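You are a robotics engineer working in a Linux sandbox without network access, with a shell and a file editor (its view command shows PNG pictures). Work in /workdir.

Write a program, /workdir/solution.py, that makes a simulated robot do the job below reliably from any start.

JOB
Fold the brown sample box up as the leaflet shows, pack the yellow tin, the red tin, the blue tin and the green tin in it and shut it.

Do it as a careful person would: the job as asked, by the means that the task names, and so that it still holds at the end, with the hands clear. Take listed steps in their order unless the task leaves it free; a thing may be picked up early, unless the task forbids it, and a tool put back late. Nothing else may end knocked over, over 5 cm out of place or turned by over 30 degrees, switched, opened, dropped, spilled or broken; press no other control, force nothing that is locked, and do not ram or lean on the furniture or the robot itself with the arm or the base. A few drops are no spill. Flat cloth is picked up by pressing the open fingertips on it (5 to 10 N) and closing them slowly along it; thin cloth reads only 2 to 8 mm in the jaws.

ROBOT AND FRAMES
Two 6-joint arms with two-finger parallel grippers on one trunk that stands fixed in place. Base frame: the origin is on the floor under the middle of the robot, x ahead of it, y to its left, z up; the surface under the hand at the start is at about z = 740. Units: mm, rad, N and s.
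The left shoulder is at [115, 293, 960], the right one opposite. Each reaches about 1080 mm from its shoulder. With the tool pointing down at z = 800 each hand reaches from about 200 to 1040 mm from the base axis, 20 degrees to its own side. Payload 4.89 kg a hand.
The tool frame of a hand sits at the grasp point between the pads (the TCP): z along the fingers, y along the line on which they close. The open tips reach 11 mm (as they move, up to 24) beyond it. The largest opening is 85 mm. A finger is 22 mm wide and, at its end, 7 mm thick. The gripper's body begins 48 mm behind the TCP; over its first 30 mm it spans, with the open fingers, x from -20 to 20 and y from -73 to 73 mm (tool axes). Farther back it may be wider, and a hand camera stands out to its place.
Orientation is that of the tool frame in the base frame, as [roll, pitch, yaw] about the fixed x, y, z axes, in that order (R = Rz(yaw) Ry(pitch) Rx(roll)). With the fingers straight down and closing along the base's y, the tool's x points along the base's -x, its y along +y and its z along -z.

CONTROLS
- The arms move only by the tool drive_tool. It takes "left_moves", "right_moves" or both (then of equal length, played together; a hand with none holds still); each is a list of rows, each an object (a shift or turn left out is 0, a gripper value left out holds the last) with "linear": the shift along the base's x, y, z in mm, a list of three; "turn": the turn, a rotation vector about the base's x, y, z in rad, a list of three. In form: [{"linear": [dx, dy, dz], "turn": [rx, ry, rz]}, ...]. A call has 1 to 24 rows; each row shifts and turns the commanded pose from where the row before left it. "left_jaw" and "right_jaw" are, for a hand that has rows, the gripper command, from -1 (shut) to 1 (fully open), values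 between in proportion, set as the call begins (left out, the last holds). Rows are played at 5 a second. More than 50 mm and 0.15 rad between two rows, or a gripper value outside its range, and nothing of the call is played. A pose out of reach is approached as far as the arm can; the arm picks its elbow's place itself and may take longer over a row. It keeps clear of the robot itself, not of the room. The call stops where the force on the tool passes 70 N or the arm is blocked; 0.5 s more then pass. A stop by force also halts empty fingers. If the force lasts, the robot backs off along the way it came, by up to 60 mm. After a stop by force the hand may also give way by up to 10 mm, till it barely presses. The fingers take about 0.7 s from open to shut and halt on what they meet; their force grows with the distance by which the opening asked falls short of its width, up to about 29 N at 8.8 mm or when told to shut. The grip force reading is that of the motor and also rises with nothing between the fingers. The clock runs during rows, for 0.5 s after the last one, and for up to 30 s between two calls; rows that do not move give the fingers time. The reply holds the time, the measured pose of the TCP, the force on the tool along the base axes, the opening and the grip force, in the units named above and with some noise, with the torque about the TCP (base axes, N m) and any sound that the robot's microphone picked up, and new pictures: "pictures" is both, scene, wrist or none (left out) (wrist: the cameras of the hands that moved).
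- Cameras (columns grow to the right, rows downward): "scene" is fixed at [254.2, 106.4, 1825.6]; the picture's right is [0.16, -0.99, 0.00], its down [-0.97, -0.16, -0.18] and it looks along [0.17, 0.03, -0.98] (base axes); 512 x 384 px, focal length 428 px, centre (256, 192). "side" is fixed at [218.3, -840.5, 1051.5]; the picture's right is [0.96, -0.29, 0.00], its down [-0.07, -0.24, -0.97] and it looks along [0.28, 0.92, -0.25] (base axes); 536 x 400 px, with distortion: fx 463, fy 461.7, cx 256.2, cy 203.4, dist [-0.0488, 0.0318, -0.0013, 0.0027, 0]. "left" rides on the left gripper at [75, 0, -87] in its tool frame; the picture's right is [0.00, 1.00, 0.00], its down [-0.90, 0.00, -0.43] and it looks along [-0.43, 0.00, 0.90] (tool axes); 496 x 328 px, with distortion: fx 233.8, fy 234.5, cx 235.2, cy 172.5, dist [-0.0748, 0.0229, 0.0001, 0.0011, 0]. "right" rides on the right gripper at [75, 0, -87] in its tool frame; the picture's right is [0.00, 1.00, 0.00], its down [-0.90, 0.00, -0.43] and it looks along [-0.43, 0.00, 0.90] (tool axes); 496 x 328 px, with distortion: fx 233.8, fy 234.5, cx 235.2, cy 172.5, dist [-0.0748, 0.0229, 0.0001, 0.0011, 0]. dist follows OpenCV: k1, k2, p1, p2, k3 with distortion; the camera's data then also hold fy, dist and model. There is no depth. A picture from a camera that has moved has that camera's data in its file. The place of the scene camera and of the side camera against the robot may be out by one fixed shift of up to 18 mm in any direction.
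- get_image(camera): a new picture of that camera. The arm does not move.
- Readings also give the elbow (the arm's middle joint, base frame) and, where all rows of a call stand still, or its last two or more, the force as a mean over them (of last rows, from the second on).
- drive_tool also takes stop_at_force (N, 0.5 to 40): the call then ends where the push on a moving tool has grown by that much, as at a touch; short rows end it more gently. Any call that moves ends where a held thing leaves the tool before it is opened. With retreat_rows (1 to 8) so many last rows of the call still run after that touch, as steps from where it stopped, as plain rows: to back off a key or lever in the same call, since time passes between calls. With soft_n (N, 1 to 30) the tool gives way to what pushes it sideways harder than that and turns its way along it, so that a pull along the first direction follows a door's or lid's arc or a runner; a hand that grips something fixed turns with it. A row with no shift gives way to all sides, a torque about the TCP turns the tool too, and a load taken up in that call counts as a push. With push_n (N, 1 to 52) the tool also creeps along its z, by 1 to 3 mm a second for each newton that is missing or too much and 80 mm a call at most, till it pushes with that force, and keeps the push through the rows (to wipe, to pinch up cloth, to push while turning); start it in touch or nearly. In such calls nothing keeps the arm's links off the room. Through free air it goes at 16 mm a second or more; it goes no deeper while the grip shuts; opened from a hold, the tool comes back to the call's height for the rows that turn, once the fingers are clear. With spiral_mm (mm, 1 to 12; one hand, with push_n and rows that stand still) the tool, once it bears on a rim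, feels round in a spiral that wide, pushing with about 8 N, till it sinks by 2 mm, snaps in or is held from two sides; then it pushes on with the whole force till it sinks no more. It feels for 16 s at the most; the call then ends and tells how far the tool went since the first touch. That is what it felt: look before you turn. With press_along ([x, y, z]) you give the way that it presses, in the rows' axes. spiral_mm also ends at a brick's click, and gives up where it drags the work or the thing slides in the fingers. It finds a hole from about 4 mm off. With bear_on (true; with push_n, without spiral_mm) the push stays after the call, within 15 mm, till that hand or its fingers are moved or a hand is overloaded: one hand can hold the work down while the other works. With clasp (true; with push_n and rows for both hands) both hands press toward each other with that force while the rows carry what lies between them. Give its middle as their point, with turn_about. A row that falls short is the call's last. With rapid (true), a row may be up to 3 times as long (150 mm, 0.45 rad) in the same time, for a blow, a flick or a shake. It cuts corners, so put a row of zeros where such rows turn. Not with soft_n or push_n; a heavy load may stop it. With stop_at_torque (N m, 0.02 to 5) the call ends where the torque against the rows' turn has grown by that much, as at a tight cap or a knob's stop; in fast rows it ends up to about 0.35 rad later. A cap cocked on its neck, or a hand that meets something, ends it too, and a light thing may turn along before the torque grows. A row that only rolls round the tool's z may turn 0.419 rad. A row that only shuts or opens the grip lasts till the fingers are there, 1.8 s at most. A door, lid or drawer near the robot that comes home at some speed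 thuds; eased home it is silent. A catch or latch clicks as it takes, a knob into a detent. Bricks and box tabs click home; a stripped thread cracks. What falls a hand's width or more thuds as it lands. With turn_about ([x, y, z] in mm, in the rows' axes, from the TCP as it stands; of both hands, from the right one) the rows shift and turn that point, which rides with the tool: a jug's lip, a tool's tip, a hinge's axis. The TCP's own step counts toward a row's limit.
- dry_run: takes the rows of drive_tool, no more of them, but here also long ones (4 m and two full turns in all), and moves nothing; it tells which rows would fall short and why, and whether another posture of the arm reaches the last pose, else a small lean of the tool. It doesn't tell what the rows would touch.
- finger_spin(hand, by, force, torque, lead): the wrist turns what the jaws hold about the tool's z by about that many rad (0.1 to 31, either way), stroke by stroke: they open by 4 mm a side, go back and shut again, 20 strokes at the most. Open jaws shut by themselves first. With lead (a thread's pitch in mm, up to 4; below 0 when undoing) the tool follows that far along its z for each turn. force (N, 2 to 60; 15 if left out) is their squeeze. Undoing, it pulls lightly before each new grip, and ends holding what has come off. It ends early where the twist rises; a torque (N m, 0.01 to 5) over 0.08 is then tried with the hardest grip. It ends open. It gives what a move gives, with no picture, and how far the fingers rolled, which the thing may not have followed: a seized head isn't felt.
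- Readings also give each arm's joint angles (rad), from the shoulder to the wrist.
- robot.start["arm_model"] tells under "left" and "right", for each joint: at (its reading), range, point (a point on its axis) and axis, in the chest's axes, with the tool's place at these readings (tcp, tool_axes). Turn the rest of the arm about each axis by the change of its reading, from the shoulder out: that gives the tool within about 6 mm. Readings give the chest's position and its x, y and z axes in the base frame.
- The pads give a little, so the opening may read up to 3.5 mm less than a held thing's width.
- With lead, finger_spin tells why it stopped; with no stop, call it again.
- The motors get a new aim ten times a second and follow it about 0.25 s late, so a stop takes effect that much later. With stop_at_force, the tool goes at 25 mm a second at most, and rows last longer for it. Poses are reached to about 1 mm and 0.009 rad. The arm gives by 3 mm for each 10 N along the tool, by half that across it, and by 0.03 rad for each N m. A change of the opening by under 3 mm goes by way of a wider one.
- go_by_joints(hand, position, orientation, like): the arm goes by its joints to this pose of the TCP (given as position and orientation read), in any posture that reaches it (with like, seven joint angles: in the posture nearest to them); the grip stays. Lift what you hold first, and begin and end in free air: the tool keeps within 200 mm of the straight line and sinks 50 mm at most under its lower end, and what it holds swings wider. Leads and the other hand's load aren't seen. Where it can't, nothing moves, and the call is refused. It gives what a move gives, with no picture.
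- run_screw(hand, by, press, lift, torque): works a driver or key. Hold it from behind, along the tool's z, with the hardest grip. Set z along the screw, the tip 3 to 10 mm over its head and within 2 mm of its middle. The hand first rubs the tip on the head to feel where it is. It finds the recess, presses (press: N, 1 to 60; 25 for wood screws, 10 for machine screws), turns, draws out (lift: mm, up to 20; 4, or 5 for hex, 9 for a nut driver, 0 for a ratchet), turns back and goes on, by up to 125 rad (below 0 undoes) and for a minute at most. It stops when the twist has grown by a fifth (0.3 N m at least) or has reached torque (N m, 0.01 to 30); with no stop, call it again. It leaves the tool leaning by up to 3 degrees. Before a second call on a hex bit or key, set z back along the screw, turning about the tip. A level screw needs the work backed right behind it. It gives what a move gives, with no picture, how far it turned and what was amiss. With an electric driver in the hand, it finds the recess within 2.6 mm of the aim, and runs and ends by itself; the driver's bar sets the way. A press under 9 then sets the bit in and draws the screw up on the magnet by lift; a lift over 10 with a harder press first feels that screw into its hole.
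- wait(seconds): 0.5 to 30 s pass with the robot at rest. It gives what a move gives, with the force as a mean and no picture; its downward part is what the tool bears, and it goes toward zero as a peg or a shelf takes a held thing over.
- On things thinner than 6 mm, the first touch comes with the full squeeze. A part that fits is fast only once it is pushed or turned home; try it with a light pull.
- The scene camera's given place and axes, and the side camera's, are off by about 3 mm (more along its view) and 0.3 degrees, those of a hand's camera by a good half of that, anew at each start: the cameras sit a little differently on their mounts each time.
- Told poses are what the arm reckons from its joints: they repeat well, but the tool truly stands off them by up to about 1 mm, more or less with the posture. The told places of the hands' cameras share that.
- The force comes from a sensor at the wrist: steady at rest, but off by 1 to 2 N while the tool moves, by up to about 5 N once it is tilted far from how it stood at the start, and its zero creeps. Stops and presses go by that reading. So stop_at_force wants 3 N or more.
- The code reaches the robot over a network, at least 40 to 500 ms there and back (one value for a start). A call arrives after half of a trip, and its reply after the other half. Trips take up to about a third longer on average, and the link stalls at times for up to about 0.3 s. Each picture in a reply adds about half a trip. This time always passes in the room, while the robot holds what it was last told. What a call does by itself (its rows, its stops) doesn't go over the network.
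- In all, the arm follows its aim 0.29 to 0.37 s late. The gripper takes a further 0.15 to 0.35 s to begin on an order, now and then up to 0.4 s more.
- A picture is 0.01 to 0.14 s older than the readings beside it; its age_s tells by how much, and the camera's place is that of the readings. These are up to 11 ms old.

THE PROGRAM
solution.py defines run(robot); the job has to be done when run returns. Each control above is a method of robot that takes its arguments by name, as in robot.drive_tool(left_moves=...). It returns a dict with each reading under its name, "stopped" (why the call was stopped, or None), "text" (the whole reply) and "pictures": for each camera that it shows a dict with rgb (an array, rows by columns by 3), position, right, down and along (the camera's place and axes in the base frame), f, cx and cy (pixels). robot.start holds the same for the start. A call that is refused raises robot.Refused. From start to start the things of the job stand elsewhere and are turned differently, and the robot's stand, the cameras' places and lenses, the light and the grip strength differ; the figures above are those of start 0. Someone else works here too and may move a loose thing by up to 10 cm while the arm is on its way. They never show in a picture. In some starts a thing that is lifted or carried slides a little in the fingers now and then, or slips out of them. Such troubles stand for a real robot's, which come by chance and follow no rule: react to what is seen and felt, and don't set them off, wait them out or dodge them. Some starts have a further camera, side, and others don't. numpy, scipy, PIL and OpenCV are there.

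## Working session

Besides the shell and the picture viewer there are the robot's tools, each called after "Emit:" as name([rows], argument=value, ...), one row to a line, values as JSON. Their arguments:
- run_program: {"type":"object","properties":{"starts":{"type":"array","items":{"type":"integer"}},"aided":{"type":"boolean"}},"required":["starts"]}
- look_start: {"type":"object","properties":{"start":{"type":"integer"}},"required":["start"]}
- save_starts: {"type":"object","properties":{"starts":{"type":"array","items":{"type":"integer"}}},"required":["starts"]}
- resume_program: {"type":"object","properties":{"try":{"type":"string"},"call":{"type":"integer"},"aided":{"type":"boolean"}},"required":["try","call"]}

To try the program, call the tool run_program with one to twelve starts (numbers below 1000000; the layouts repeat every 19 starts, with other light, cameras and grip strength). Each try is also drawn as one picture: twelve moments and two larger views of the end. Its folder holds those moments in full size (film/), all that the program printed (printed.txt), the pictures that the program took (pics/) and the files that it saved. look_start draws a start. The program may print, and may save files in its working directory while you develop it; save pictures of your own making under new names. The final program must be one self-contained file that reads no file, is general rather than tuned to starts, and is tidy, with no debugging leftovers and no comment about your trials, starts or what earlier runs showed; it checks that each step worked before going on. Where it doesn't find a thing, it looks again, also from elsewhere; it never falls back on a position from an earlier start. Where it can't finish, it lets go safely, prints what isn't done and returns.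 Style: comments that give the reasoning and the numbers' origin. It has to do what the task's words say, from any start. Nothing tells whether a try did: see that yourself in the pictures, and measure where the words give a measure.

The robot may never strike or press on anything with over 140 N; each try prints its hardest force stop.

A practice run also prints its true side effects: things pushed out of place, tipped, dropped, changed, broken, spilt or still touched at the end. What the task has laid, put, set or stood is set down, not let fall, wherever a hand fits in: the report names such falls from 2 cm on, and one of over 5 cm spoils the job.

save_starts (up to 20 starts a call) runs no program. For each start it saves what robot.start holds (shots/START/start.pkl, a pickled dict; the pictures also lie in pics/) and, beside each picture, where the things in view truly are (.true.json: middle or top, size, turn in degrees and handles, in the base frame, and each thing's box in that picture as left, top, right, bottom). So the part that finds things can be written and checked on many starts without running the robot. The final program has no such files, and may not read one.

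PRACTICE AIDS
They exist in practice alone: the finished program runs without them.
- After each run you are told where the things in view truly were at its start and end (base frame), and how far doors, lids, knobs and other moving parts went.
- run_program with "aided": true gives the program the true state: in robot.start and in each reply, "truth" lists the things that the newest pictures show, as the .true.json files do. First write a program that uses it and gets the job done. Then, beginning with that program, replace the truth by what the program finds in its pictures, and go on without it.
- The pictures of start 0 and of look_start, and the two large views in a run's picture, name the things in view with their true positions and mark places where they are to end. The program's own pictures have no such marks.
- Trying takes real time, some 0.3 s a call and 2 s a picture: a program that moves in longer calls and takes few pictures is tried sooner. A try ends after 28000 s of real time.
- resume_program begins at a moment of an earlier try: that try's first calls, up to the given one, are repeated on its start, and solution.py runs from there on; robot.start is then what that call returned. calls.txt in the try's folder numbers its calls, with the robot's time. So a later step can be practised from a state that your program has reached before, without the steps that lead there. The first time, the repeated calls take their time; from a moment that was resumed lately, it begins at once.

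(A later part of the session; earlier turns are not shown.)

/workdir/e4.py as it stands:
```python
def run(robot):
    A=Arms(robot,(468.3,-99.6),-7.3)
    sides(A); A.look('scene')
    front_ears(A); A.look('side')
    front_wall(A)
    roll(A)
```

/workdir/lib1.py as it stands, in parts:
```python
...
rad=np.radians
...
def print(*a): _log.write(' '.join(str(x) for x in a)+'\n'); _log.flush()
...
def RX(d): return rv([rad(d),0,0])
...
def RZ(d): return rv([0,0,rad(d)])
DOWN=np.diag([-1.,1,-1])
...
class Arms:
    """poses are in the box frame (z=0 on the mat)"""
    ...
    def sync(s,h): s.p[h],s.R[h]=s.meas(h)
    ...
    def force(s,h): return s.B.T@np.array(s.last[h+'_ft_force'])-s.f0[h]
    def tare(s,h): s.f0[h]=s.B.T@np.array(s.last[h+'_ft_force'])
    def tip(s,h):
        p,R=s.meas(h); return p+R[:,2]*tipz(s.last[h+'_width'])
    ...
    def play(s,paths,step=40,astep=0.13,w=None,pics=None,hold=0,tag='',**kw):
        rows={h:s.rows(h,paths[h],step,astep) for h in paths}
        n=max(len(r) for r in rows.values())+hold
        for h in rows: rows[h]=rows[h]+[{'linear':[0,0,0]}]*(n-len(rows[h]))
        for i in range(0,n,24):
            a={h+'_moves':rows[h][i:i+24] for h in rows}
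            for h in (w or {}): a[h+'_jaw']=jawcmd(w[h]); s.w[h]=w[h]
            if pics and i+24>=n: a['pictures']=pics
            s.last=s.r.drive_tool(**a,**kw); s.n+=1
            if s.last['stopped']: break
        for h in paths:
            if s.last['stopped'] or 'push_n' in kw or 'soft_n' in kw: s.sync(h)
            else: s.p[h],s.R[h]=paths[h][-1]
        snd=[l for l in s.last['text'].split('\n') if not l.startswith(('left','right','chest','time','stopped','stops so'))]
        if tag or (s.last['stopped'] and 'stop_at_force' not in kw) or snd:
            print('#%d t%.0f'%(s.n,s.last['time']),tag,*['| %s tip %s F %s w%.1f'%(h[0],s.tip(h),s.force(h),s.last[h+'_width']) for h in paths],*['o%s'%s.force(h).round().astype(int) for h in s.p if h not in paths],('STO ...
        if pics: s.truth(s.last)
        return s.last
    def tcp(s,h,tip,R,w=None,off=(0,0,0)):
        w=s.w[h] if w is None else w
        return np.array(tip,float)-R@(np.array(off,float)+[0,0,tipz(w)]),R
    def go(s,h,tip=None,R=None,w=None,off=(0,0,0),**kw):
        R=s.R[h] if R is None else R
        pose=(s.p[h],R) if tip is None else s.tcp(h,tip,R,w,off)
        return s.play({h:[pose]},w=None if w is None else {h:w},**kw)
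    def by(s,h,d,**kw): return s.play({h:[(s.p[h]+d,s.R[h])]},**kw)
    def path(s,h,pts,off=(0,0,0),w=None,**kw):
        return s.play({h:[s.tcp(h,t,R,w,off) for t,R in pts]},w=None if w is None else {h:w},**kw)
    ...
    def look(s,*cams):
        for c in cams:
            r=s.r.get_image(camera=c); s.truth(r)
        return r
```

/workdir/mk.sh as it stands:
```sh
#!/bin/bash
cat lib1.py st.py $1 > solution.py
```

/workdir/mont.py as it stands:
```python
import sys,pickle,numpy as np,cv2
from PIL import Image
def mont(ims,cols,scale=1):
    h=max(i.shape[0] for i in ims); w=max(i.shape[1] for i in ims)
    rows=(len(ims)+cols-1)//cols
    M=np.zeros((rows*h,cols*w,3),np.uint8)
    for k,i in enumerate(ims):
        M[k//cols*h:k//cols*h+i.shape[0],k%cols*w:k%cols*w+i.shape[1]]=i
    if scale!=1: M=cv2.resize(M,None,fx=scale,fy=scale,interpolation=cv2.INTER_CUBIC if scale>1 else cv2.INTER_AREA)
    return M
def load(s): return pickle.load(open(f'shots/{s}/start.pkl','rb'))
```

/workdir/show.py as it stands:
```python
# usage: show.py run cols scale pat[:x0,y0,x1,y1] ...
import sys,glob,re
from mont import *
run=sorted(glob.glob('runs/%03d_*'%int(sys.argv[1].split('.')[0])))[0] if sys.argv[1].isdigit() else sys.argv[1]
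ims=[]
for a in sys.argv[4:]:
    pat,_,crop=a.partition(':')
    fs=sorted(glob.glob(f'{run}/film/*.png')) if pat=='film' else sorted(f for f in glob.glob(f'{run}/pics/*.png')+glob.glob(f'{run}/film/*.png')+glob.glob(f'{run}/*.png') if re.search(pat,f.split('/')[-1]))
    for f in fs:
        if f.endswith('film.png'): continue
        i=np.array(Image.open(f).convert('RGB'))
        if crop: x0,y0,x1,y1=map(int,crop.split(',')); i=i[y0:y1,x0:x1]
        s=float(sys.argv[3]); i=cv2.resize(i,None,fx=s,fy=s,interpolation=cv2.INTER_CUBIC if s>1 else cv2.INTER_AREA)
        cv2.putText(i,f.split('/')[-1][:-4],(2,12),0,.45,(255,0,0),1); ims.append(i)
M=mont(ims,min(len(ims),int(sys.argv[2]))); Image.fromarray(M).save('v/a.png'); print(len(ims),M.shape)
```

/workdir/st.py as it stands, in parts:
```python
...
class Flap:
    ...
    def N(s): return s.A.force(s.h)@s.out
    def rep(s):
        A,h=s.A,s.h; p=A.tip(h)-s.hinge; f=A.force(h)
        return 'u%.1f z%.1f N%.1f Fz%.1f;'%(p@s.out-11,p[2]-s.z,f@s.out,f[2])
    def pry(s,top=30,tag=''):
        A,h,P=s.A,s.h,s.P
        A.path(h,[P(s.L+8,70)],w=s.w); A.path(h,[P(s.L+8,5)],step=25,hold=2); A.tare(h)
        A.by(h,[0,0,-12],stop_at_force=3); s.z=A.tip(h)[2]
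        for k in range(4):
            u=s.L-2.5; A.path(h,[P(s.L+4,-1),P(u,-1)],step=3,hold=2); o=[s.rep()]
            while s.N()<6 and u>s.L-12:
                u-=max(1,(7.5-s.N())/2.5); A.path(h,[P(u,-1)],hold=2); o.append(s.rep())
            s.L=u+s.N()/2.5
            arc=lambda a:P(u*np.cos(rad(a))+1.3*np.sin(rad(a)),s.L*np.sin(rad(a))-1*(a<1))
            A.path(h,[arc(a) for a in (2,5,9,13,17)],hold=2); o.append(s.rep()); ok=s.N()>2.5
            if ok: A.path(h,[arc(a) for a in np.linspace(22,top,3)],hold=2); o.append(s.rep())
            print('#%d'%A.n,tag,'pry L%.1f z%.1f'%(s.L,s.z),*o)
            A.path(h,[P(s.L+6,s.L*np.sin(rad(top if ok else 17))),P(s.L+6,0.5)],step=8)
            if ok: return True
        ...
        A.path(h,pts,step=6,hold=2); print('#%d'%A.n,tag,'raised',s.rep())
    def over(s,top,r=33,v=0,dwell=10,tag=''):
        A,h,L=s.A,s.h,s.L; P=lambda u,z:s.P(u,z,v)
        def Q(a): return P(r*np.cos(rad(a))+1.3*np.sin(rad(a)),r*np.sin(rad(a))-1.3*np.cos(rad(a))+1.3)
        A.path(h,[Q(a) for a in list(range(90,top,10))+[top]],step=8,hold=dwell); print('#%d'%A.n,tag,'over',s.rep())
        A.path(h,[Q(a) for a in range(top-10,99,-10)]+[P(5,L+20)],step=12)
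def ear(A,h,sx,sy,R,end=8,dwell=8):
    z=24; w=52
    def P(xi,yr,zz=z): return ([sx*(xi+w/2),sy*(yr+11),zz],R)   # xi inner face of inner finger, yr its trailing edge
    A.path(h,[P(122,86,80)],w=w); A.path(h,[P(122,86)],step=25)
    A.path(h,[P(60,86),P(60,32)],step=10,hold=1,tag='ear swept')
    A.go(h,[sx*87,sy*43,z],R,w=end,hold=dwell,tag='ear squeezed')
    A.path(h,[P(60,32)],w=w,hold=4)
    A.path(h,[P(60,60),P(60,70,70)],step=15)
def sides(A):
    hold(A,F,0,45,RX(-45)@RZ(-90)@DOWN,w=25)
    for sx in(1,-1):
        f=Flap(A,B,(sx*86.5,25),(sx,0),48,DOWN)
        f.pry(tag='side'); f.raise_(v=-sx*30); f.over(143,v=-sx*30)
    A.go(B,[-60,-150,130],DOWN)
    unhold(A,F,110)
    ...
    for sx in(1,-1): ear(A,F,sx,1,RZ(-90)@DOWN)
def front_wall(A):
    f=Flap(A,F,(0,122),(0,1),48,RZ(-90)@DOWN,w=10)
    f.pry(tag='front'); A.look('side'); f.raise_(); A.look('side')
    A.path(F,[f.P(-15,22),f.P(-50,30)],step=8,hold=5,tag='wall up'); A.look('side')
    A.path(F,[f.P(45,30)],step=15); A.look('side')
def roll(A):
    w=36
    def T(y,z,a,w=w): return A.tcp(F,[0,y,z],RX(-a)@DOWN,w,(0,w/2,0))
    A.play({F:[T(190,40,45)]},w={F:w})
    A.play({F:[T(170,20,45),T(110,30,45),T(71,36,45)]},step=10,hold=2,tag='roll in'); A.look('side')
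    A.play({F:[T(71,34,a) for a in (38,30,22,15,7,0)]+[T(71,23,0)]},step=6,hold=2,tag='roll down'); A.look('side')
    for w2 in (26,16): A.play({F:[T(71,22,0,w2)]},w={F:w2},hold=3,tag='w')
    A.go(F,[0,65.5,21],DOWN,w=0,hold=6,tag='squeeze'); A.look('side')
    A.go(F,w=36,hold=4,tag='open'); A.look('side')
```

Emit:
resume_program(try="013_start0", call=34, aided=true)

```text
start 0: the program ran to its end; ended at 86 s after 16 calls; force stops 0; side effects: sample box is still touched; sample box left side is still touched; sample box left front ear is still touched; picture: runs/014_start0/film.png
truly, at the start (base frame, mm): brown sample box middle [468.0, -100.0, 741.0], turned 173.0 degrees; yellow tin middle [343.0, 262.0, 754.0], turned -122.0 degrees; brown sample box inside top [468.0, -101.0, 743.0], turned 173.0 degrees; red tin middle [413.0, 264.0, 754.0], turned -108.0 degrees; blue tin middle [478.0, 234.0, 754.0], turned -94.0 degrees; green tin middle [548.0, 235.0, 754.0], turned -80.0 degrees; brown sample box left front ear middle [590.0, -19.0, 741.0], turned to -0.0 degrees (shut 90.0, open 0.0); brown sample box front wall middle [480.0, -7.0, 741.0], turned to -0.0 degrees (shut 90.0, open 0.0); brown sample box wall top middle [483.0, 20.0, 741.0], turned to -0.0 degrees (shut 90.0, open 0.0); brown sample box left side middle [578.0, -113.0, 741.0], turned to 0.0 degrees (shut 90.0, open 0.0); brown sample box inner wall middle [487.0, 47.0, 741.0], turned to 0.0 degrees (shut 90.0, open 0.0); sample box leaflet middle [805.0, -105.0, 873.0], turned -83.0 degrees; brown sample box left back ear middle [566.0, -205.0, 741.0], turned to 0.0 degrees (shut 90.0, open 0.0); brown sample box right front ear middle [370.0,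 9.0, 741.0], turned to -0.0 degrees (shut 90.0, open 0.0); brown sample box back wall middle [457.0, -192.0, 741.0], turned to -0.0 degrees (shut 90.0, open 0.0); brown sample box right side middle [358.0, -86.0, 741.0], turned to 0.0 degrees (shut 90.0, open 0.0)
truly, at the end (base frame, mm): brown sample box middle [470.0, -100.0, 741.0], turned 173.0 degrees; yellow tin middle [343.0, 262.0, 754.0], turned -122.0 degrees; brown sample box inside top [470.0, -102.0, 743.0], turned 173.0 degrees; red tin middle [413.0, 264.0, 754.0], turned -108.0 degrees; blue tin middle [478.0, 234.0, 754.0], turned -94.0 degrees; green tin middle [548.0, 235.0, 754.0], turned -80.0 degrees; brown sample box left front ear middle [552.0, -14.0, 760.0], turned to 0.4 degrees (shut 90.0, open 0.0); brown sample box back wall middle [460.0, -193.0, 742.0], turned to 0.4 degrees (shut 90.0, open 0.0); brown sample box left side middle [541.0, -108.0, 760.0], turned to 128.4 degrees (shut 90.0, open 0.0); brown sample box left back ear middle [531.0, -200.0, 761.0], turned to -1.3 degrees (shut 90.0, open 0.0); brown sample box right back ear middle [367.0, -181.0, 764.0], turned to -0.8 degrees (shut 90.0, open 0.0); brown sample box front wall middle [481.0, -7.0, 742.0], turned to 0.0 degrees (shut 90.0, open 0.0); brown sample box right side middle [378.0, -89.0, 765.0], turned to 75.4 degrees (shut 90.0, open 0.0); brown sample box wall top middle [484.0, 20.0, 742.0], turned to 0.3 degrees (shut 90.0, open 0.0); brown sample box inner wall middle [487.0, 47.0, 742.0], turned to 0.7 degrees (shut 90.0, open 0.0); brown sample box lid middle [450.0, -280.0, 742.0], turned to -0.4 degrees (shut 90.0, open 0.0)
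truly, parts that move: brown sample box left front ear turns from 90 (shut) to 0 (open) degrees: -0 at the start, -2.6 to 16.1 on the way, 0.4 at the end; brown sample box front wall turns from 90 (shut) to 0 (open) degrees: -0 at the start, -8 to 0.1 on the way, 0 at the end; brown sample box wall top turns from 90 (shut) to 0 (open) degrees: -0 at the start, -0 to 2.1 on the way, 0.3 at the end; brown sample box left side turns from 90 (shut) to 0 (open) degrees: 0 at the start, 0 to 135.7 on the way, 128.4 at the end; brown sample box inner wall turns from 90 (shut) to 0 (open) degrees: 0 at the start, 0 to 3.7 on the way, 0.7 at the end; brown sample box left back ear turns from 90 (shut) to 0 (open) degrees: 0 at the start, -2.5 to 0 on the way, -1.3 at the end; brown sample box right front ear turns from 90 (shut) to 0 (open) degrees: -0 at the start, -6.5 to -0 on the way, -0.8 at the end; brown sample box back wall turns from 90 (shut) to 0 (open) degrees: -0 at the start, -0 to 2.4 on the way, 0.4 at the end
```

```bash
cd /workdir; ./lg; python show.py 14 5 0.75 '^0.*_left' '^0.*_side:100,100,420,340'
```

```text
runs/014_start0
#1 t76 a | l tip [147.9 96.5 79.8] F [0.3 -0.5 0.] w51.8 o[-4 1 30] 
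#2 t77 b | l tip [148.4 96.8 24.2] F [0.2 -0.8 0.7] w51.8 o[-2 2 29] 
 T: Lfe -1 Rbe -1 Lbe -1 Rs 76 Ls 75
 T: Lfe -1 Rbe -1 Lbe -1 Rs 76 Ls 75
#3 t79 s | l tip [126.7 96.1 24.2] F [2. 0.6 1.5] w51.5 o[-2 2 30] 
 T: Lfe 6 Rbe -1 Lbe -1 Ls 87 Rs 76
 T: Lfe 6 Rbe -1 Lbe -1 Ls 87 Rs 76
#4 t81 s | l tip [107.2 96.6 24.7] F [4.1 -0.6 0.9] w51.8 o[-3 2 31] 
 T: box [0.1 -0.4 2.] dyaw 0 tilt 1; Lfe 15 BW 1 Lbe -1 Rbe -1 Ls 106 Rs 76 FW -3 WT 1 IW 2
 T: box [0.1 -0.4 2.] dyaw 0 tilt 1; Lfe 15 BW 1 Lbe -1 Rbe -1 Ls 105 Rs 76 FW -3 WT 1 IW 2
#5 t83 s | l tip [87.9 97.3 25.] F [6.5 1.6 -0.1] w53.8 o[-3 1 31] 
 T: box [0.1 -0.4 4.] dyaw 0 tilt 2; Lfe 16 BW 2 Lbe -2 Ls 120 FW -8 Rbe -1 WT 2 Rs 76 IW 4
 T: box [0.1 -0.4 4.] dyaw 0 tilt 2; Lfe 16 BW 2 Lbe -2 Ls 120 FW -8 Rbe -1 WT 2 Rs 76 IW 4
#6 t85 s | l tip [86.4 72.9 24.8] F [2. 7.3 2.9] w54.1 o[-3 0 29] 
 T: Ls 128 Lbe -1 Rbe -1 Rs 75
 T: Ls 128 Lbe -1 Rbe -1 Rs 75
10 (492, 1860, 3)
```

View /workdir/v/a.png

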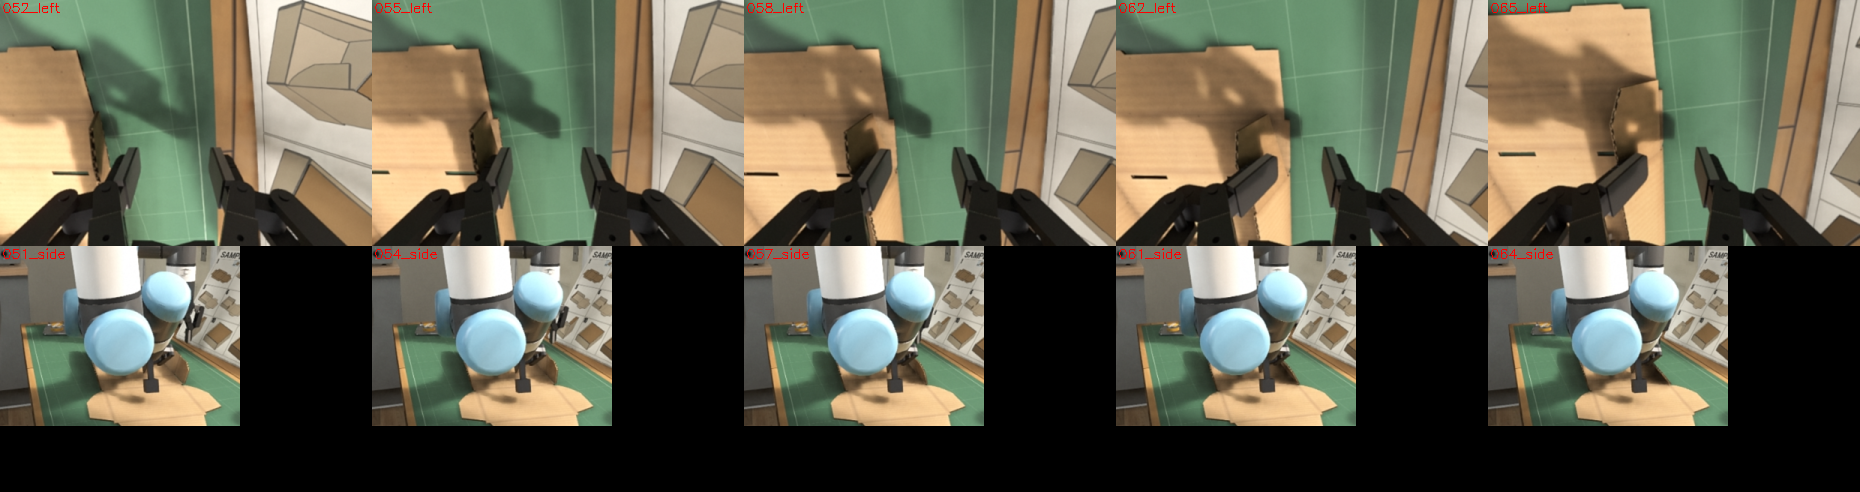

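```bash
cd /workdir
python - <<'E'
s=open('st.py').read()
a=s.index('    def pry('); b=s.index('    def over(')
s=s[:a]+'''    def pry(s,top=62,tag='',N0=10):
        A,h,P=s.A,s.h,s.P
        A.path(h,[P(s.L+8,70)],w=s.w); A.path(h,[P(s.L+8,5)],step=25,hold=2); A.tare(h)
        A.by(h,[0,0,-12],stop_at_force=3); s.z=A.tip(h)[2]
        u=s.L-3
        for k in range(4):
            A.path(h,[P(s.L+4,-1),P(u,-1)],step=3,hold=2); o=[s.rep()]
            while k==0 and s.N()<N0-2 and u>s.L-12:
                u-=max(1,(N0-s.N())/2.5); A.path(h,[P(u,-1)],hold=2); o.append(s.rep())
            if k==0: s.L=(A.tip(h)-s.hinge)@s.out-11; u=min(u,s.L-3.5)
            arc=lambda a:P(u*np.cos(rad(a))+1.3*np.sin(rad(a)),u*np.sin(rad(a))+1.3*(1-np.cos(rad(a))))
            A.path(h,[arc(a) for a in (2,6,12,20,28)],hold=2); o.append(s.rep()); ok=s.N()>2.5; a=28
            if ok:
                A.path(h,[arc(a) for a in np.linspace(36,top,4)],hold=2); o.append(s.rep()); a=top; ok=np.linalg.norm(A.force(h))>2.5
            print('#%d'%A.n,tag,'pry L%.1f z%.1f'%(s.L,s.z),*o)
            A.path(h,[P((s.L+6)*np.cos(rad(b)),(s.L+6)*np.sin(rad(b))) for b in np.linspace(a,10,4)]+[P(s.L+6,3)],step=15)
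            if ok: return True
    def raise_(s,v=0,tag=''):
        A,h,L=s.A,s.h,s.L; P=lambda u,z:s.P(u,z,v)
        A.path(h,[P(L+6,3),P(.88*L,3),P(.72*L,.3*L),P(.5*L,.48*L)],step=6,hold=2); print('#%d'%A.n,tag,'raised',s.rep())
'''+s[b:]
a=s.index('def ear('); b=s.index('def sides')
s=s[:a]+'''def ear(A,h,sx,sy,R,end=7,dwell=8):
    z=6; w=52
    def P(xi,yr,zz=z): return ([sx*(xi+w/2),sy*(yr+11),zz],R)   # xi inner face of inner finger, yr its trailing edge
    A.path(h,[P(120,96,70)],w=w); A.path(h,[P(120,96)],step=25)
    A.path(h,[P(82,96),P(64,87),P(56,66)],step=8,hold=1,tag='ear 90'); A.look('side')
    A.path(h,[P(56,45,10),P(60,32,15)],step=10,hold=1,tag='ear swept')
    A.go(h,[sx*85.5,sy*43,15],R,w=end,hold=dwell,tag='ear squeezed',pics='wrist')
    A.path(h,[P(60,32,15)],w=w,hold=4)
    A.path(h,[P(60,60,25),P(60,70,75)],step=15)
'''+s[b:]
a=s.index('def front_wall'); b=s.index('def roll')
s=s[:a]+'''def front_wall(A):
    f=Flap(A,F,(0,121),(0,1),49,RZ(-90)@DOWN,w=10)
    f.pry(tag='front'); A.look('side')
    dy=f.L-49
    def T(th,psi,d=0,up=0): return ([0,69+dy+52*np.cos(rad(th))+22*np.cos(rad(psi))+d,2.2+52*np.sin(rad(th))+22*np.sin(rad(psi))+up],RX(psi-90)@DOWN)
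    A.by(F,[0,0,70]); A.path(F,[T(0,60,30,60)],w=50); A.path(F,[T(0,60,30),T(0,60)],step=15,tag='scoop')
    A.path(F,[T(0,60)],w=0,hold=5,tag='pinch'); A.look('side')
    A.path(F,[T(t,60+t*.45) for t in range(5,45,5)],step=10,hold=2,tag='half')
    A.path(F,[T(t,60+t*.45) for t in range(45,91,5)],step=10,hold=4,tag='up'); A.look('side')
    A.go(F,w=40,hold=3); A.by(F,[0,40,50],step=15); A.look('side')
'''+s[b:]
open('st.py','w').write(s)
s=open('lib1.py').read()
s=s.replace("""        for h in paths:
            if s.last['stopped'] or""","""        if s.last['stopped'] and 'held thing left' in s.last['stopped']:
            print('held thing left')
            for h in paths: s.sync(h)
            return s.play({h:paths[h][-1:] for h in paths},step,astep,w,pics,hold,tag,**kw)
        for h in paths:
            if s.last['stopped'] or""")
open('lib1.py','w').write(s)
E
cat > e5.py <<'E'
def run(robot):
    A=Arms(robot,(470.5,-99.6),-7.3)
    for sx in(1,-1): ear(A,F,sx,1,RZ(-90)@DOWN)
    front_wall(A); roll(A)
E
./mk.sh e5.py
```

```text
(no output)
```

Emit:
resume_program(try="013_start0", call=34, aided=true)

```text
start 0: the program ran to its end; ended at 159 s after 49 calls; force stops 0; side effects: sample box is still touched; sample box inner is still touched; picture: runs/015_start0/film.png
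truly, at the start (base frame, mm): brown sample box middle [468.0, -100.0, 741.0], turned 173.0 degrees; yellow tin middle [343.0, 262.0, 754.0], turned -122.0 degrees; brown sample box inside top [468.0, -101.0, 743.0], turned 173.0 degrees; red tin middle [413.0, 264.0, 754.0], turned -108.0 degrees; blue tin middle [478.0, 234.0, 754.0], turned -94.0 degrees; green tin middle [548.0, 235.0, 754.0], turned -80.0 degrees; brown sample box left front ear middle [590.0, -19.0, 741.0], turned to -0.0 degrees (shut 90.0, open 0.0); brown sample box front wall middle [480.0, -7.0, 741.0], turned to -0.0 degrees (shut 90.0, open 0.0); brown sample box wall top middle [483.0, 20.0, 741.0], turned to -0.0 degrees (shut 90.0, open 0.0); brown sample box left side middle [578.0, -113.0, 741.0], turned to 0.0 degrees (shut 90.0, open 0.0); brown sample box inner wall middle [487.0, 47.0, 741.0], turned to 0.0 degrees (shut 90.0, open 0.0); sample box leaflet middle [805.0, -105.0, 873.0], turned -83.0 degrees; brown sample box left back ear middle [566.0, -205.0, 741.0], turned to 0.0 degrees (shut 90.0, open 0.0); brown sample box right front ear middle [370.0, 9.0, 741.0], turned to -0.0 degrees (shut 90.0, open 0.0); brown sample box back wall middle [457.0, -192.0, 741.0], turned to -0.0 degrees (shut 90.0, open 0.0); brown sample box right side middle [358.0, -86.0, 741.0], turned to 0.0 degrees (shut 90.0, open 0.0)
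truly, at the end (base frame, mm): brown sample box middle [475.0, -113.0, 741.0], turned 171.0 degrees; yellow tin middle [343.0, 262.0, 754.0], turned -122.0 degrees; brown sample box inside top [475.0, -115.0, 743.0], turned 171.0 degrees; green tin middle [548.0, 235.0, 754.0], turned -80.0 degrees; brown sample box inner wall middle [489.0, -17.0, 764.0], turned to 27.2 degrees (shut 90.0, open 0.0); brown sample box front wall middle [489.0, -21.0, 741.0], turned to -0.1 degrees (shut 90.0, open 0.0); brown sample box back wall middle [461.0, -205.0, 741.0], turned to 0.2 degrees (shut 90.0, open 0.0); brown sample box wall top middle [492.0, 2.0, 745.0], turned to 111.0 degrees (shut 90.0, open 0.0); brown sample box right front ear middle [396.0, -5.0, 764.0], turned to 2.9 degrees (shut 90.0, open 0.0); brown sample box right side middle [381.0, -99.0, 764.0], turned to 68.9 degrees (shut 90.0, open 0.0); brown sample box right back ear middle [367.0, -191.0, 764.0], turned to 0.0 degrees (shut 90.0, open 0.0); brown sample box left front ear middle [582.0, -33.0, 765.0], turned to 2.9 degrees (shut 90.0, open 0.0); brown sample box left side middle [569.0, -127.0, 764.0], turned to 69.3 degrees (shut 90.0, open 0.0); brown sample box left back ear middle [555.0, -219.0, 764.0], turned to -0.0 degrees (shut 90.0, open 0.0); brown sample box lid middle [448.0, -292.0, 742.0], turned to -0.2 degrees (shut 90.0, open 0.0); brown sample box right lid wing middle [349.0, -280.0, 742.0], turned to 0.4 degrees (shut 90.0, open 0.0)
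truly, parts that move: brown sample box left front ear turns from 90 (shut) to 0 (open) degrees: -0 at the start, -1.9 to 12.5 on the way, 2.9 at the end; brown sample box front wall turns from 90 (shut) to 0 (open) degrees: -0 at the start, -8.9 to 2.7 on the way, -0.1 at the end; brown sample box wall top turns from 90 (shut) to 0 (open) degrees: -0 at the start, -0.1 to 123.2 on the way, 111 at the end; brown sample box left side turns from 90 (shut) to 0 (open) degrees: 0 at the start, 0 to 135.4 on the way, 69.3 at the end; brown sample box inner wall turns from 90 (shut) to 0 (open) degrees: 0 at the start, 0 to 41.5 on the way, 27.2 at the end; brown sample box left back ear turns from 90 (shut) to 0 (open) degrees: 0 at the start, -3.1 to 0 on the way, -0 at the end; brown sample box right front ear turns from 90 (shut) to 0 (open) degrees: -0 at the start, -0.8 to 13.1 on the way, 2.9 at the end; brown sample box back wall turns from 90 (shut) to 0 (open) degrees: -0 at the start, -0 to 4.8 on the way, 0.2 at the end
```

```bash
cd /workdir; ./lg
```

```text
runs/015_start0
#3 t80 ear 90 | l tip [86.7 81.3 11.4] F [11.2 12.4 9.5] w54.4 o[-5 -8 32] 
 T: box [-2.2 -2.7 3.] dyaw 1 tilt 1; Lfe 7 BW 2 Lbe -2 Ls 130 FW -5 Rbe -1 WT 2 Rs 76 IW 2
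#4 t82 ear swept | l tip [86.7 43.5 16.6] F [3.4 2. 2.4] w54.4 o[-4 -12 29] 
#5 t85 ear squeezed | l tip [86.8 43.5 15.3] F [3.5 0.5 1.4] w7.7 o[-4 -10 30] 
 T: box [-0.9 -4.6 1.] dyaw -1 tilt 0; Lfe 2 Ls 121 Lbe -1 Rbe -1 Rs 75 IW 1
#10 t95 ear 90 | l tip [-85. 80.9 8.8] F [-11. 12.9 8.9] w54.7 o[0 -11 30] 
 T: box [5.4 -6.8 4.] dyaw -2 tilt 2; Rfe 12 BW 2 Rbe -3 Rs 129 FW -8 Lbe -1 WT 3 Ls 79 IW 3
#11 t97 ear swept | l tip [-86.3 43.4 16.8] F [-1.9 1.7 2.1] w54.4 o[0 -7 28] 
#12 t100 ear squeezed | l tip [-85.8 42.9 15.1] F [-2.5 -1.1 0.5] w8.0 o[0 -7 30] 
 T: box [5.3 -5.8 1.] dyaw -3 tilt 0; Rs 111 Rbe -1 Lbe -1 Ls 79 IW 1
#22 front pry L44.2 z1.0 u45.9 z-0.0 N0.9 Fz2.4; u44.4 z-0.4 N5.5 Fz3.1; u44.2 z-0.3 N11.8 Fz4.0; u40.9 z19.4 N13.6 Fz2.2; u23.6 z38.6 N10.7 Fz8.8;
 T: box [6.3 -5.6 1.] dyaw -3 tilt 0; IW 17 WT 3 Rbe -1 Rs 76 Lbe -1 Ls 78 Rfe 2
#26 t127 scoop | l tip [0.9 127.5 20.8] F [2.3 0.6 -0.2] w50.6 o[-1 -5 31] 
#27 t129 pinch | l tip [0.8 127.5 21.2] F [1.4 0.6 1.6] w3.5 o[-1 -5 31] 
 T: box [6.1 -4.7 1.] dyaw -3 tilt 0; IW 41 WT 16 FW 2 Rfe 2 Rbe -1 Rs 76 Lbe -1 Ls 78 Lfe 2
#28 t132 half | l tip [-0.1 115.2 53.2] F [-1.5 18.3 -6.9] w3.8 o[0 -10 29] 
held thing left
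#30 t137 up | l tip [-1. 60. 76.4] F [0.7 -0.2 -0.6] w0.0 o[-6 -2 31] 
 T: box [5.2 -12.8 1.] dyaw -2 tilt 0; IW 20 Rs 69 WT 49 Ls 69 Rfe 3 Lfe 3
 T: box [6.2 -12.7 1.] dyaw -2 tilt 0; Rs 69 Ls 69 IW 20 WT 49 Rfe 3
#34 t147 roll in | l tip [-0.8 58.4 49.5] F [2.1 2.2 0.4] w36.5 o[-5 -2 31] 
 T: box [6.2 -12.7 1.] dyaw -2 tilt 0; IW 34 FW 3 WT 107 Rfe 3 Rs 69 Lfe 3 Ls 69
#35 t151 roll down | l tip [-0.9 52.3 24.2] F [1.3 0.5 3.9] w35.8 o[-5 -1 32] 
 T: box [6.2 -12.7 1.] dyaw -2 tilt 0; IW 35 WT 118 Rfe 3 Rs 69 Lfe 3 Ls 69
#36 t153 w | l tip [-0.8 58. 22.6] F [0.9 0.9 1.7] w26.2 o[-5 -2 31] 
#37 t154 w | l tip [-0.9 62.8 22.7] F [2.1 -0.7 2.4] w15.7 o[-5 -2 32] 
#38 t156 squeeze | l tip [-1. 64.4 24.4] F [1.2 -0.2 7.8] w9.9 o[-5 -1 31] 
 T: box [6.2 -12.7 1.] dyaw -2 tilt 0; IW 29 WT 123 Rfe 3 Rs 69 Lfe 3 Ls 69
#39 t159 open | l tip [-1.1 64.3 26.2] F [-0.1 0.7 1.6] w36.8 o[-5 -1 31] 
 T: box [6.2 -12.7 1.] dyaw -2 tilt 0; IW 27 WT 111 Rfe 3 Rs 69 Lfe 3 Ls 69
```

```bash
cd /workdir && python - <<'E'
s=open('st.py').read()
a=s.index('def ear('); b=s.index('def sides')
s=s[:a]+'''def ear(A,h,sx,sy,yaw0,top=166,r=50):
    def P(a,z=16,dx=0): return ([sx*(87.5+dx-r*np.sin(rad(a))),sy*(66+r*np.cos(rad(a))),z],RZ(yaw0+sx*sy*a)@DOWN)
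    A.path(h,[P(0,75,6)],w=40); A.path(h,[P(0,16,6)],step=25)
    A.path(h,[P(0,16,6),P(0)],w=1,hold=3,tag='ear pinched')
    A.path(h,[P(a) for a in np.linspace(8,90,11)],hold=2,astep=.145,tag='ear 90'); print('   M',A.last[h+'_moment']); A.look('side')
    A.path(h,[P(a) for a in np.linspace(98,top,10)],hold=10,astep=.145,tag='ear top'); print('   M',A.last[h+'_moment']); A.look('side')
    A.path(h,[P(a) for a in np.linspace(top-8,86,10)],astep=.145)
    A.path(h,[P(86)],w=20,hold=2); A.path(h,[P(86,75)],step=25); A.look('side')
'''+s[b:]
open('st.py','w').write(s)
E
cat > e5.py <<'E'
def run(robot):
    A=Arms(robot,(470.5,-99.6),-7.3)
    ear(A,F,1,1,-90); ear(A,F,-1,1,90)
    A.go(F,[0,150,90],RZ(-90)@DOWN)
    front_wall(A); roll(A)
E
./mk.sh e5.py
```

```text
(no output)
```

Emit:
resume_program(try="013_start0", call=34, aided=true)

```text
start 0: the program ran to its end; ended at 171 s after 54 calls; force stops 0; side effects: sample box is still touched; sample box inner is still touched; picture: runs/016_start0/film.png
truly, at the start (base frame, mm): brown sample box middle [468.0, -100.0, 741.0], turned 173.0 degrees; yellow tin middle [343.0, 262.0, 754.0], turned -122.0 degrees; brown sample box inside top [468.0, -101.0, 743.0], turned 173.0 degrees; red tin middle [413.0, 264.0, 754.0], turned -108.0 degrees; blue tin middle [478.0, 234.0, 754.0], turned -94.0 degrees; green tin middle [548.0, 235.0, 754.0], turned -80.0 degrees; brown sample box left front ear middle [590.0, -19.0, 741.0], turned to -0.0 degrees (shut 90.0, open 0.0); brown sample box front wall middle [480.0, -7.0, 741.0], turned to -0.0 degrees (shut 90.0, open 0.0); brown sample box wall top middle [483.0, 20.0, 741.0], turned to -0.0 degrees (shut 90.0, open 0.0);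 brown sample box left side middle [578.0, -113.0, 741.0], turned to 0.0 degrees (shut 90.0, open 0.0); brown sample box inner wall middle [487.0, 47.0, 741.0], turned to 0.0 degrees (shut 90.0, open 0.0); sample box leaflet middle [805.0, -105.0, 873.0], turned -83.0 degrees; brown sample box left back ear middle [566.0, -205.0, 741.0], turned to 0.0 degrees (shut 90.0, open 0.0); brown sample box right front ear middle [370.0, 9.0, 741.0], turned to -0.0 degrees (shut 90.0, open 0.0); brown sample box back wall middle [457.0, -192.0, 741.0], turned to -0.0 degrees (shut 90.0, open 0.0); brown sample box right side middle [358.0, -86.0, 741.0], turned to 0.0 degrees (shut 90.0, open 0.0)
truly, at the end (base frame, mm): brown sample box middle [471.0, -100.0, 741.0], turned 173.0 degrees; yellow tin middle [343.0, 262.0, 754.0], turned -122.0 degrees; brown sample box inside top [470.0, -102.0, 743.0], turned 173.0 degrees; green tin middle [548.0, 235.0, 754.0], turned -80.0 degrees; brown sample box wall top middle [478.0, -35.0, 793.0], turned to 21.0 degrees (shut 90.0, open 0.0); brown sample box inner wall middle [476.0, -59.0, 802.0], turned to 51.8 degrees (shut 90.0, open 0.0); brown sample box front wall middle [479.0, -33.0, 766.0], turned to 92.6 degrees (shut 90.0, open 0.0); brown sample box back wall middle [459.0, -193.0, 742.0], turned to 0.4 degrees (shut 90.0, open 0.0); brown sample box left front ear middle [546.0, -54.0, 773.0], turned to 112.5 degrees (shut 90.0, open 0.0); brown sample box right front ear middle [409.0, -37.0, 773.0], turned to 111.5 degrees (shut 90.0, open 0.0); brown sample box right back ear middle [366.0, -181.0, 764.0], turned to -0.7 degrees (shut 90.0, open 0.0); brown sample box left back ear middle [554.0, -203.0, 764.0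], turned to -1.1 degrees (shut 90.0, open 0.0); brown sample box right side middle [377.0, -89.0, 764.0], turned to 71.1 degrees (shut 90.0, open 0.0); brown sample box left side middle [564.0, -111.0, 764.0], turned to 70.4 degrees (shut 90.0, open 0.0); brown sample box lid middle [449.0, -280.0, 742.0], turned to -0.4 degrees (shut 90.0, open 0.0); brown sample box right lid wing middle [349.0, -271.0, 742.0], turned to -0.0 degrees (shut 90.0, open 0.0)
truly, parts that move: brown sample box left front ear turns from 90 (shut) to 0 (open) degrees: -0 at the start, -1.2 to 159.1 on the way, 112.5 at the end; brown sample box front wall turns from 90 (shut) to 0 (open) degrees: -0 at the start, -0.1 to 101.6 on the way, 92.6 at the end; brown sample box wall top turns from 90 (shut) to 0 (open) degrees: -0 at the start, -0 to 27.8 on the way, 21 at the end; brown sample box left side turns from 90 (shut) to 0 (open) degrees: 0 at the start, 0 to 89.8 on the way, 70.4 at the end; brown sample box inner wall turns from 90 (shut) to 0 (open) degrees: 0 at the start, 0 to 61.5 on the way, 51.8 at the end; brown sample box left back ear turns from 90 (shut) to 0 (open) degrees: 0 at the start, -1.2 to 0 on the way, -1.1 at the end; brown sample box right front ear turns from 90 (shut) to 0 (open) degrees: -0 at the start, -0.8 to 160.6 on the way, 111.5 at the end; brown sample box back wall turns from 90 (shut) to 0 (open) degrees: -0 at the start, -0 to 2.2 on the way, 0.4 at the end
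```

```bash
cd /workdir; ./lg
```

```text
runs/016_start0
#3 t78 ear pinched | l tip [87.1 115.5 15.9] F [-0.8 -1.6 0.] w2.9 o[-2 2 29] 
#4 t82 ear 90 | l tip [37.8 66.2 16.1] F [2.6 -0.3 0.3] w2.9 o[-2 2 29] 
 M [0.06, 0.16, -0.04]
 T: Lfe 90 Ls 90 Lbe -1 Rbe -1 Rs 76
#5 t87 ear top | l tip [71.9 19.1 16.4] F [-10.6 7.7 5.1] w4.8 o[0 -1 31] 
 M [0.45, 0.23, -1.02]
 T: box [1.7 -1.2 1.] dyaw 0 tilt 0; Lfe 159 Ls 88 Rbe -1 Lbe -1 Rs 76
 T: box [1.7 -1.2 1.] dyaw 0 tilt 0; Lfe 86 Rbe -1 Lbe -1 Rs 76 Ls 75
#11 t100 ear pinched | l tip [-85.7 115.7 15.5] F [3.4 0.2 0.6] w3.2 o[-1 -1 29] 
#12 t104 ear 90 | l tip [-34.2 64.1 17.2] F [6.6 -1.9 0.4] w3.2 o[-2 0 30] 
 M [-0.07, -0.3, 0.16]
 T: box [0.5 -0.3 1.] dyaw 1 tilt 0; Rfe 90 Rs 89 Rbe -1 Lfe 86 Lbe -1 Ls 75
#13 t109 ear top | l tip [-70. 16.3 16.5] F [13.3 -2.9 -0.5] w4.8 o[-4 3 31] 
 M [0.04, -0.47, 0.81]
 T: Rfe 161 Rs 87 Rbe -1 Lbe -1 Ls 75 Lfe 86
 T: Rfe 86 Lbe -1 Rs 76 Ls 75 Lfe 86
#23 front pry L48.7 z0.9 u48.7 z0.0 N9.1 Fz2.7; u44.3 z21.5 N12.4 Fz1.7; u24.3 z43.1 N7.5 Fz6.4;
 T: box [-0.3 -1.5 1.] dyaw 0 tilt 0; IW 16 WT 6 Lbe -1 Rs 76 Ls 75 Lfe 86
#27 t138 scoop | l tip [0.9 130.9 21.4] F [1. 1.3 -0.5] w49.9 o[-2 -2 30] 
#28 t140 pinch | l tip [1. 129.4 21.8] F [0.9 -4.5 -0.3] w2.9 o[-3 -1 29] 
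 T: IW 36 WT 17 FW 6 Lfe 86 Rfe 86 Lbe -1 Rs 76 Ls 75
#29 t143 half | l tip [1.1 112.3 56.2] F [1.3 -0.4 -3.5] w2.9 o[-3 0 31] 
#30 t146 up | l tip [1.3 65.3 75.2] F [2. 3.1 -4.9] w2.9 o[-3 -1 32] 
 T: box [-0.4 -0.5 4.] dyaw 0 tilt 2; IW 7 WT 4 BW 2 FW 88 Lfe 89 Rfe 89 Lbe -1 Rs 76 Ls 75
 T: IW 17 Lbe -1 Rs 76 Ls 75 WT 8 FW 44 Lfe 89
#34 t157 roll in | l tip [1.3 58.3 49.3] F [2.2 2.9 1.8] w38.7 o[-3 -3 29] 
 T: WT 12 IW 17 FW 98 Lfe 122 Rfe 131 Lbe -1 Rs 74 Ls 70
#35 t161 roll down | l tip [2.5 49.6 28.8] F [-0.2 -2.4 12.5] w42.9 o[-2 -2 29] 
 T: WT 28 IW 45 FW 102 Lfe 140 Rfe 139 Lbe -1 Rs 70 Ls 70
held thing left
#37 t164 w | l tip [2.4 54.3 30.8] F [-0.7 -9.1 21.5] w39.7 o[-2 -1 29] 
#38 t166 w | l tip [2.3 58.2 30.9] F [0.7 -10.2 21.6] w37.8 o[-3 -1 29] 
#39 t168 squeeze | l tip [2.5 60.3 31.] F [0.6 -11.1 23.4] w36.5 o[-2 -1 29] 
 T: WT 25 IW 62 FW 87 Lfe 122 Rfe 121 Lbe -1 Rs 71 Ls 70
#40 t171 open | l tip [2.3 59.4 35.9] F [-2.2 -1.5 6.] w42.9 o[-2 -1 29] 
 T: WT 21 IW 52 FW 93 Lfe 112 Rfe 112 Lbe -1 Rs 71 Ls 70
```

```bash
cd /workdir
python - <<'E'
s=open('st.py').read()
s=s.replace("f.over(143,v=-sx*30)","f.over(168,v=-sx*30,dwell=12)")
s=s.replace("A.path(h,[Q(a) for a in range(top-10,99,-10)]+[P(5,L+20)],step=12)","A.path(h,[Q(a) for a in range(top-10,99,-15)]+[P(5,L+20)],step=14)")
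s=s.replace("def ear(A,h,sx,sy,yaw0,top=166,r=50)","def ear(A,h,sx,sy,yaw0,top=163,r=52)").replace("; print('   M',A.last[h+'_moment']); A.look('side')","; print('   M',A.last[h+'_moment'])")
s=s.replace("for sx in(1,-1): ear(A,F,sx,1,RZ(-90)@DOWN)","ear(A,F,-1,1,90); ear(A,F,1,1,-90); A.go(F,[0,150,90],RZ(-90)@DOWN)")
a=s.index('def roll')
s=s[:a]+'''def roll(A):
    def T(y,z,a,w): return A.tcp(F,[0,y,z],RX(-a)@DOWN,w,(0,w/2,0))
    A.play({F:[T(170,50,60,60)]},w={F:60})
    A.play({F:[T(150,18,62,60),T(110,20,62,60),T(85,28,62,60),T(72,32,62,60)]},step=8,hold=2,tag='roll in'); A.look('side')
    A.play({F:[T(72,31,56,60),T(72,30,50,48)]},step=6,hold=1)
    A.play({F:[T(72,30,50,48),T(72,29,42,48),T(72,29,34,48),T(72,29,28,38)]},w={F:48},step=6,hold=2,tag='roll 2'); A.look('side')
    A.play({F:[T(72,29,a,38) for a in (28,21,14,7,0)]+[T(72,24,0,26)]},w={F:38},step=6,hold=2,tag='roll down'); A.look('side')
    A.play({F:[T(72,22,0,26),T(72,20,0,16)]},w={F:26},hold=3,tag='w')
    A.play({F:[T(71,18,0,16)]},w={F:16},hold=3,tag='w'); A.look('side')
    A.go(F,[0,65.5,17],DOWN,w=0,hold=6,tag='squeeze'); A.look('side')
    A.go(F,w=36,hold=4,tag='open'); A.look('side')
'''
open('st.py','w').write(s)
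E
./mk.sh e4.py
```

```text
(no output)
```

Emit:
run_program(starts=[0], aided=true)

```text
start 0: the program ran to its end; ended at 184 s after 90 calls; force stops 0; side effects: sample box is still touched; sample box front is still touched; sample box inner is still touched; picture: runs/017_start0/film.png
truly, at the start (base frame, mm): brown sample box middle [468.0, -100.0, 741.0], turned 173.0 degrees; yellow tin middle [343.0, 262.0, 754.0], turned -122.0 degrees; brown sample box inside top [468.0, -101.0, 743.0], turned 173.0 degrees; red tin middle [413.0, 264.0, 754.0], turned -108.0 degrees; blue tin middle [478.0, 234.0, 754.0], turned -94.0 degrees; green tin middle [548.0, 235.0, 754.0], turned -80.0 degrees; brown sample box left front ear middle [590.0, -19.0, 741.0], turned to -0.0 degrees (shut 90.0, open 0.0); brown sample box front wall middle [480.0, -7.0, 741.0], turned to -0.0 degrees (shut 90.0, open 0.0); brown sample box wall top middle [483.0, 20.0, 741.0], turned to -0.0 degrees (shut 90.0, open 0.0); brown sample box left side middle [578.0, -113.0, 741.0], turned to 0.0 degrees (shut 90.0, open 0.0); brown sample box inner wall middle [487.0, 47.0, 741.0], turned to 0.0 degrees (shut 90.0, open 0.0); sample box leaflet middle [805.0, -105.0, 873.0], turned -83.0 degrees; brown sample box left back ear middle [566.0, -205.0, 741.0], turned to 0.0 degrees (shut 90.0, open 0.0); brown sample box right front ear middle [370.0, 9.0, 741.0], turned to -0.0 degrees (shut 90.0, open 0.0); brown sample box back wall middle [457.0, -192.0, 741.0], turned to -0.0 degrees (shut 90.0, open 0.0); brown sample box right side middle [358.0, -86.0, 741.0], turned to 0.0 degrees (shut 90.0, open 0.0)
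truly, at the end (base frame, mm): brown sample box middle [470.0, -101.0, 741.0], turned 173.0 degrees; yellow tin middle [343.0, 262.0, 754.0], turned -122.0 degrees; brown sample box inside top [469.0, -103.0, 743.0], turned 173.0 degrees; red tin middle [413.0, 264.0, 754.0], turned -108.0 degrees; blue tin middle [478.0, 234.0, 754.0], turned -94.0 degrees; green tin middle [548.0, 235.0, 754.0], turned -80.0 degrees; brown sample box wall top middle [479.0, -22.0, 787.0], turned to 114.7 degrees (shut 90.0, open 0.0); brown sample box inner wall middle [477.0, -43.0, 771.0], turned to 32.0 degrees (shut 90.0, open 0.0); brown sample box front wall middle [479.0, -25.0, 765.0], turned to 72.4 degrees (shut 90.0, open 0.0); brown sample box back wall middle [458.0, -194.0, 742.0], turned to 0.6 degrees (shut 90.0, open 0.0); brown sample box right side middle [381.0, -90.0, 765.0], turned to 83.3 degrees (shut 90.0, open 0.0); brown sample box left side middle [559.0, -112.0, 765.0], turned to 82.6 degrees (shut 90.0, open 0.0); brown sample box right back ear middle [355.0, -175.0, 763.0], turned to -36.3 degrees (shut 90.0, open 0.0); brown sample box left front ear middle [586.0, -25.0, 763.0], turned to -34.6 degrees (shut 90.0, open 0.0); brown sample box left back ear middle [562.0, -201.0, 763.0], turned to -32.1 degrees (shut 90.0, open 0.0); brown sample box right front ear middle [375.0, 0.0, 763.0], turned to -36.8 degrees (shut 90.0, open 0.0)
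truly, parts that move: brown sample box left front ear turns from 90 (shut) to 0 (open) degrees: -0 at the start, -68.7 to -0 on the way, -34.6 at the end; brown sample box front wall turns from 90 (shut) to 0 (open) degrees: -0 at the start, -0.1 to 86.1 on the way, 72.4 at the end; brown sample box wall top turns from 90 (shut) to 0 (open) degrees: -0 at the start, -0 to 120.4 on the way, 114.7 at the end; brown sample box left side turns from 90 (shut) to 0 (open) degrees: 0 at the start, 0 to 158 on the way, 82.6 at the end; brown sample box inner wall turns from 90 (shut) to 0 (open) degrees: 0 at the start, 0 to 40.9 on the way, 32 at the end; brown sample box left back ear turns from 90 (shut) to 0 (open) degrees: 0 at the start, -68.7 to 0 on the way, -32.1 at the end; brown sample box right front ear turns from 90 (shut) to 0 (open) degrees: -0 at the start, -73.4 to -0 on the way, -36.8 at the end; brown sample box back wall turns from 90 (shut) to 0 (open) degrees: -0 at the start, -0 to 2 on the way, 0.6 at the end
```

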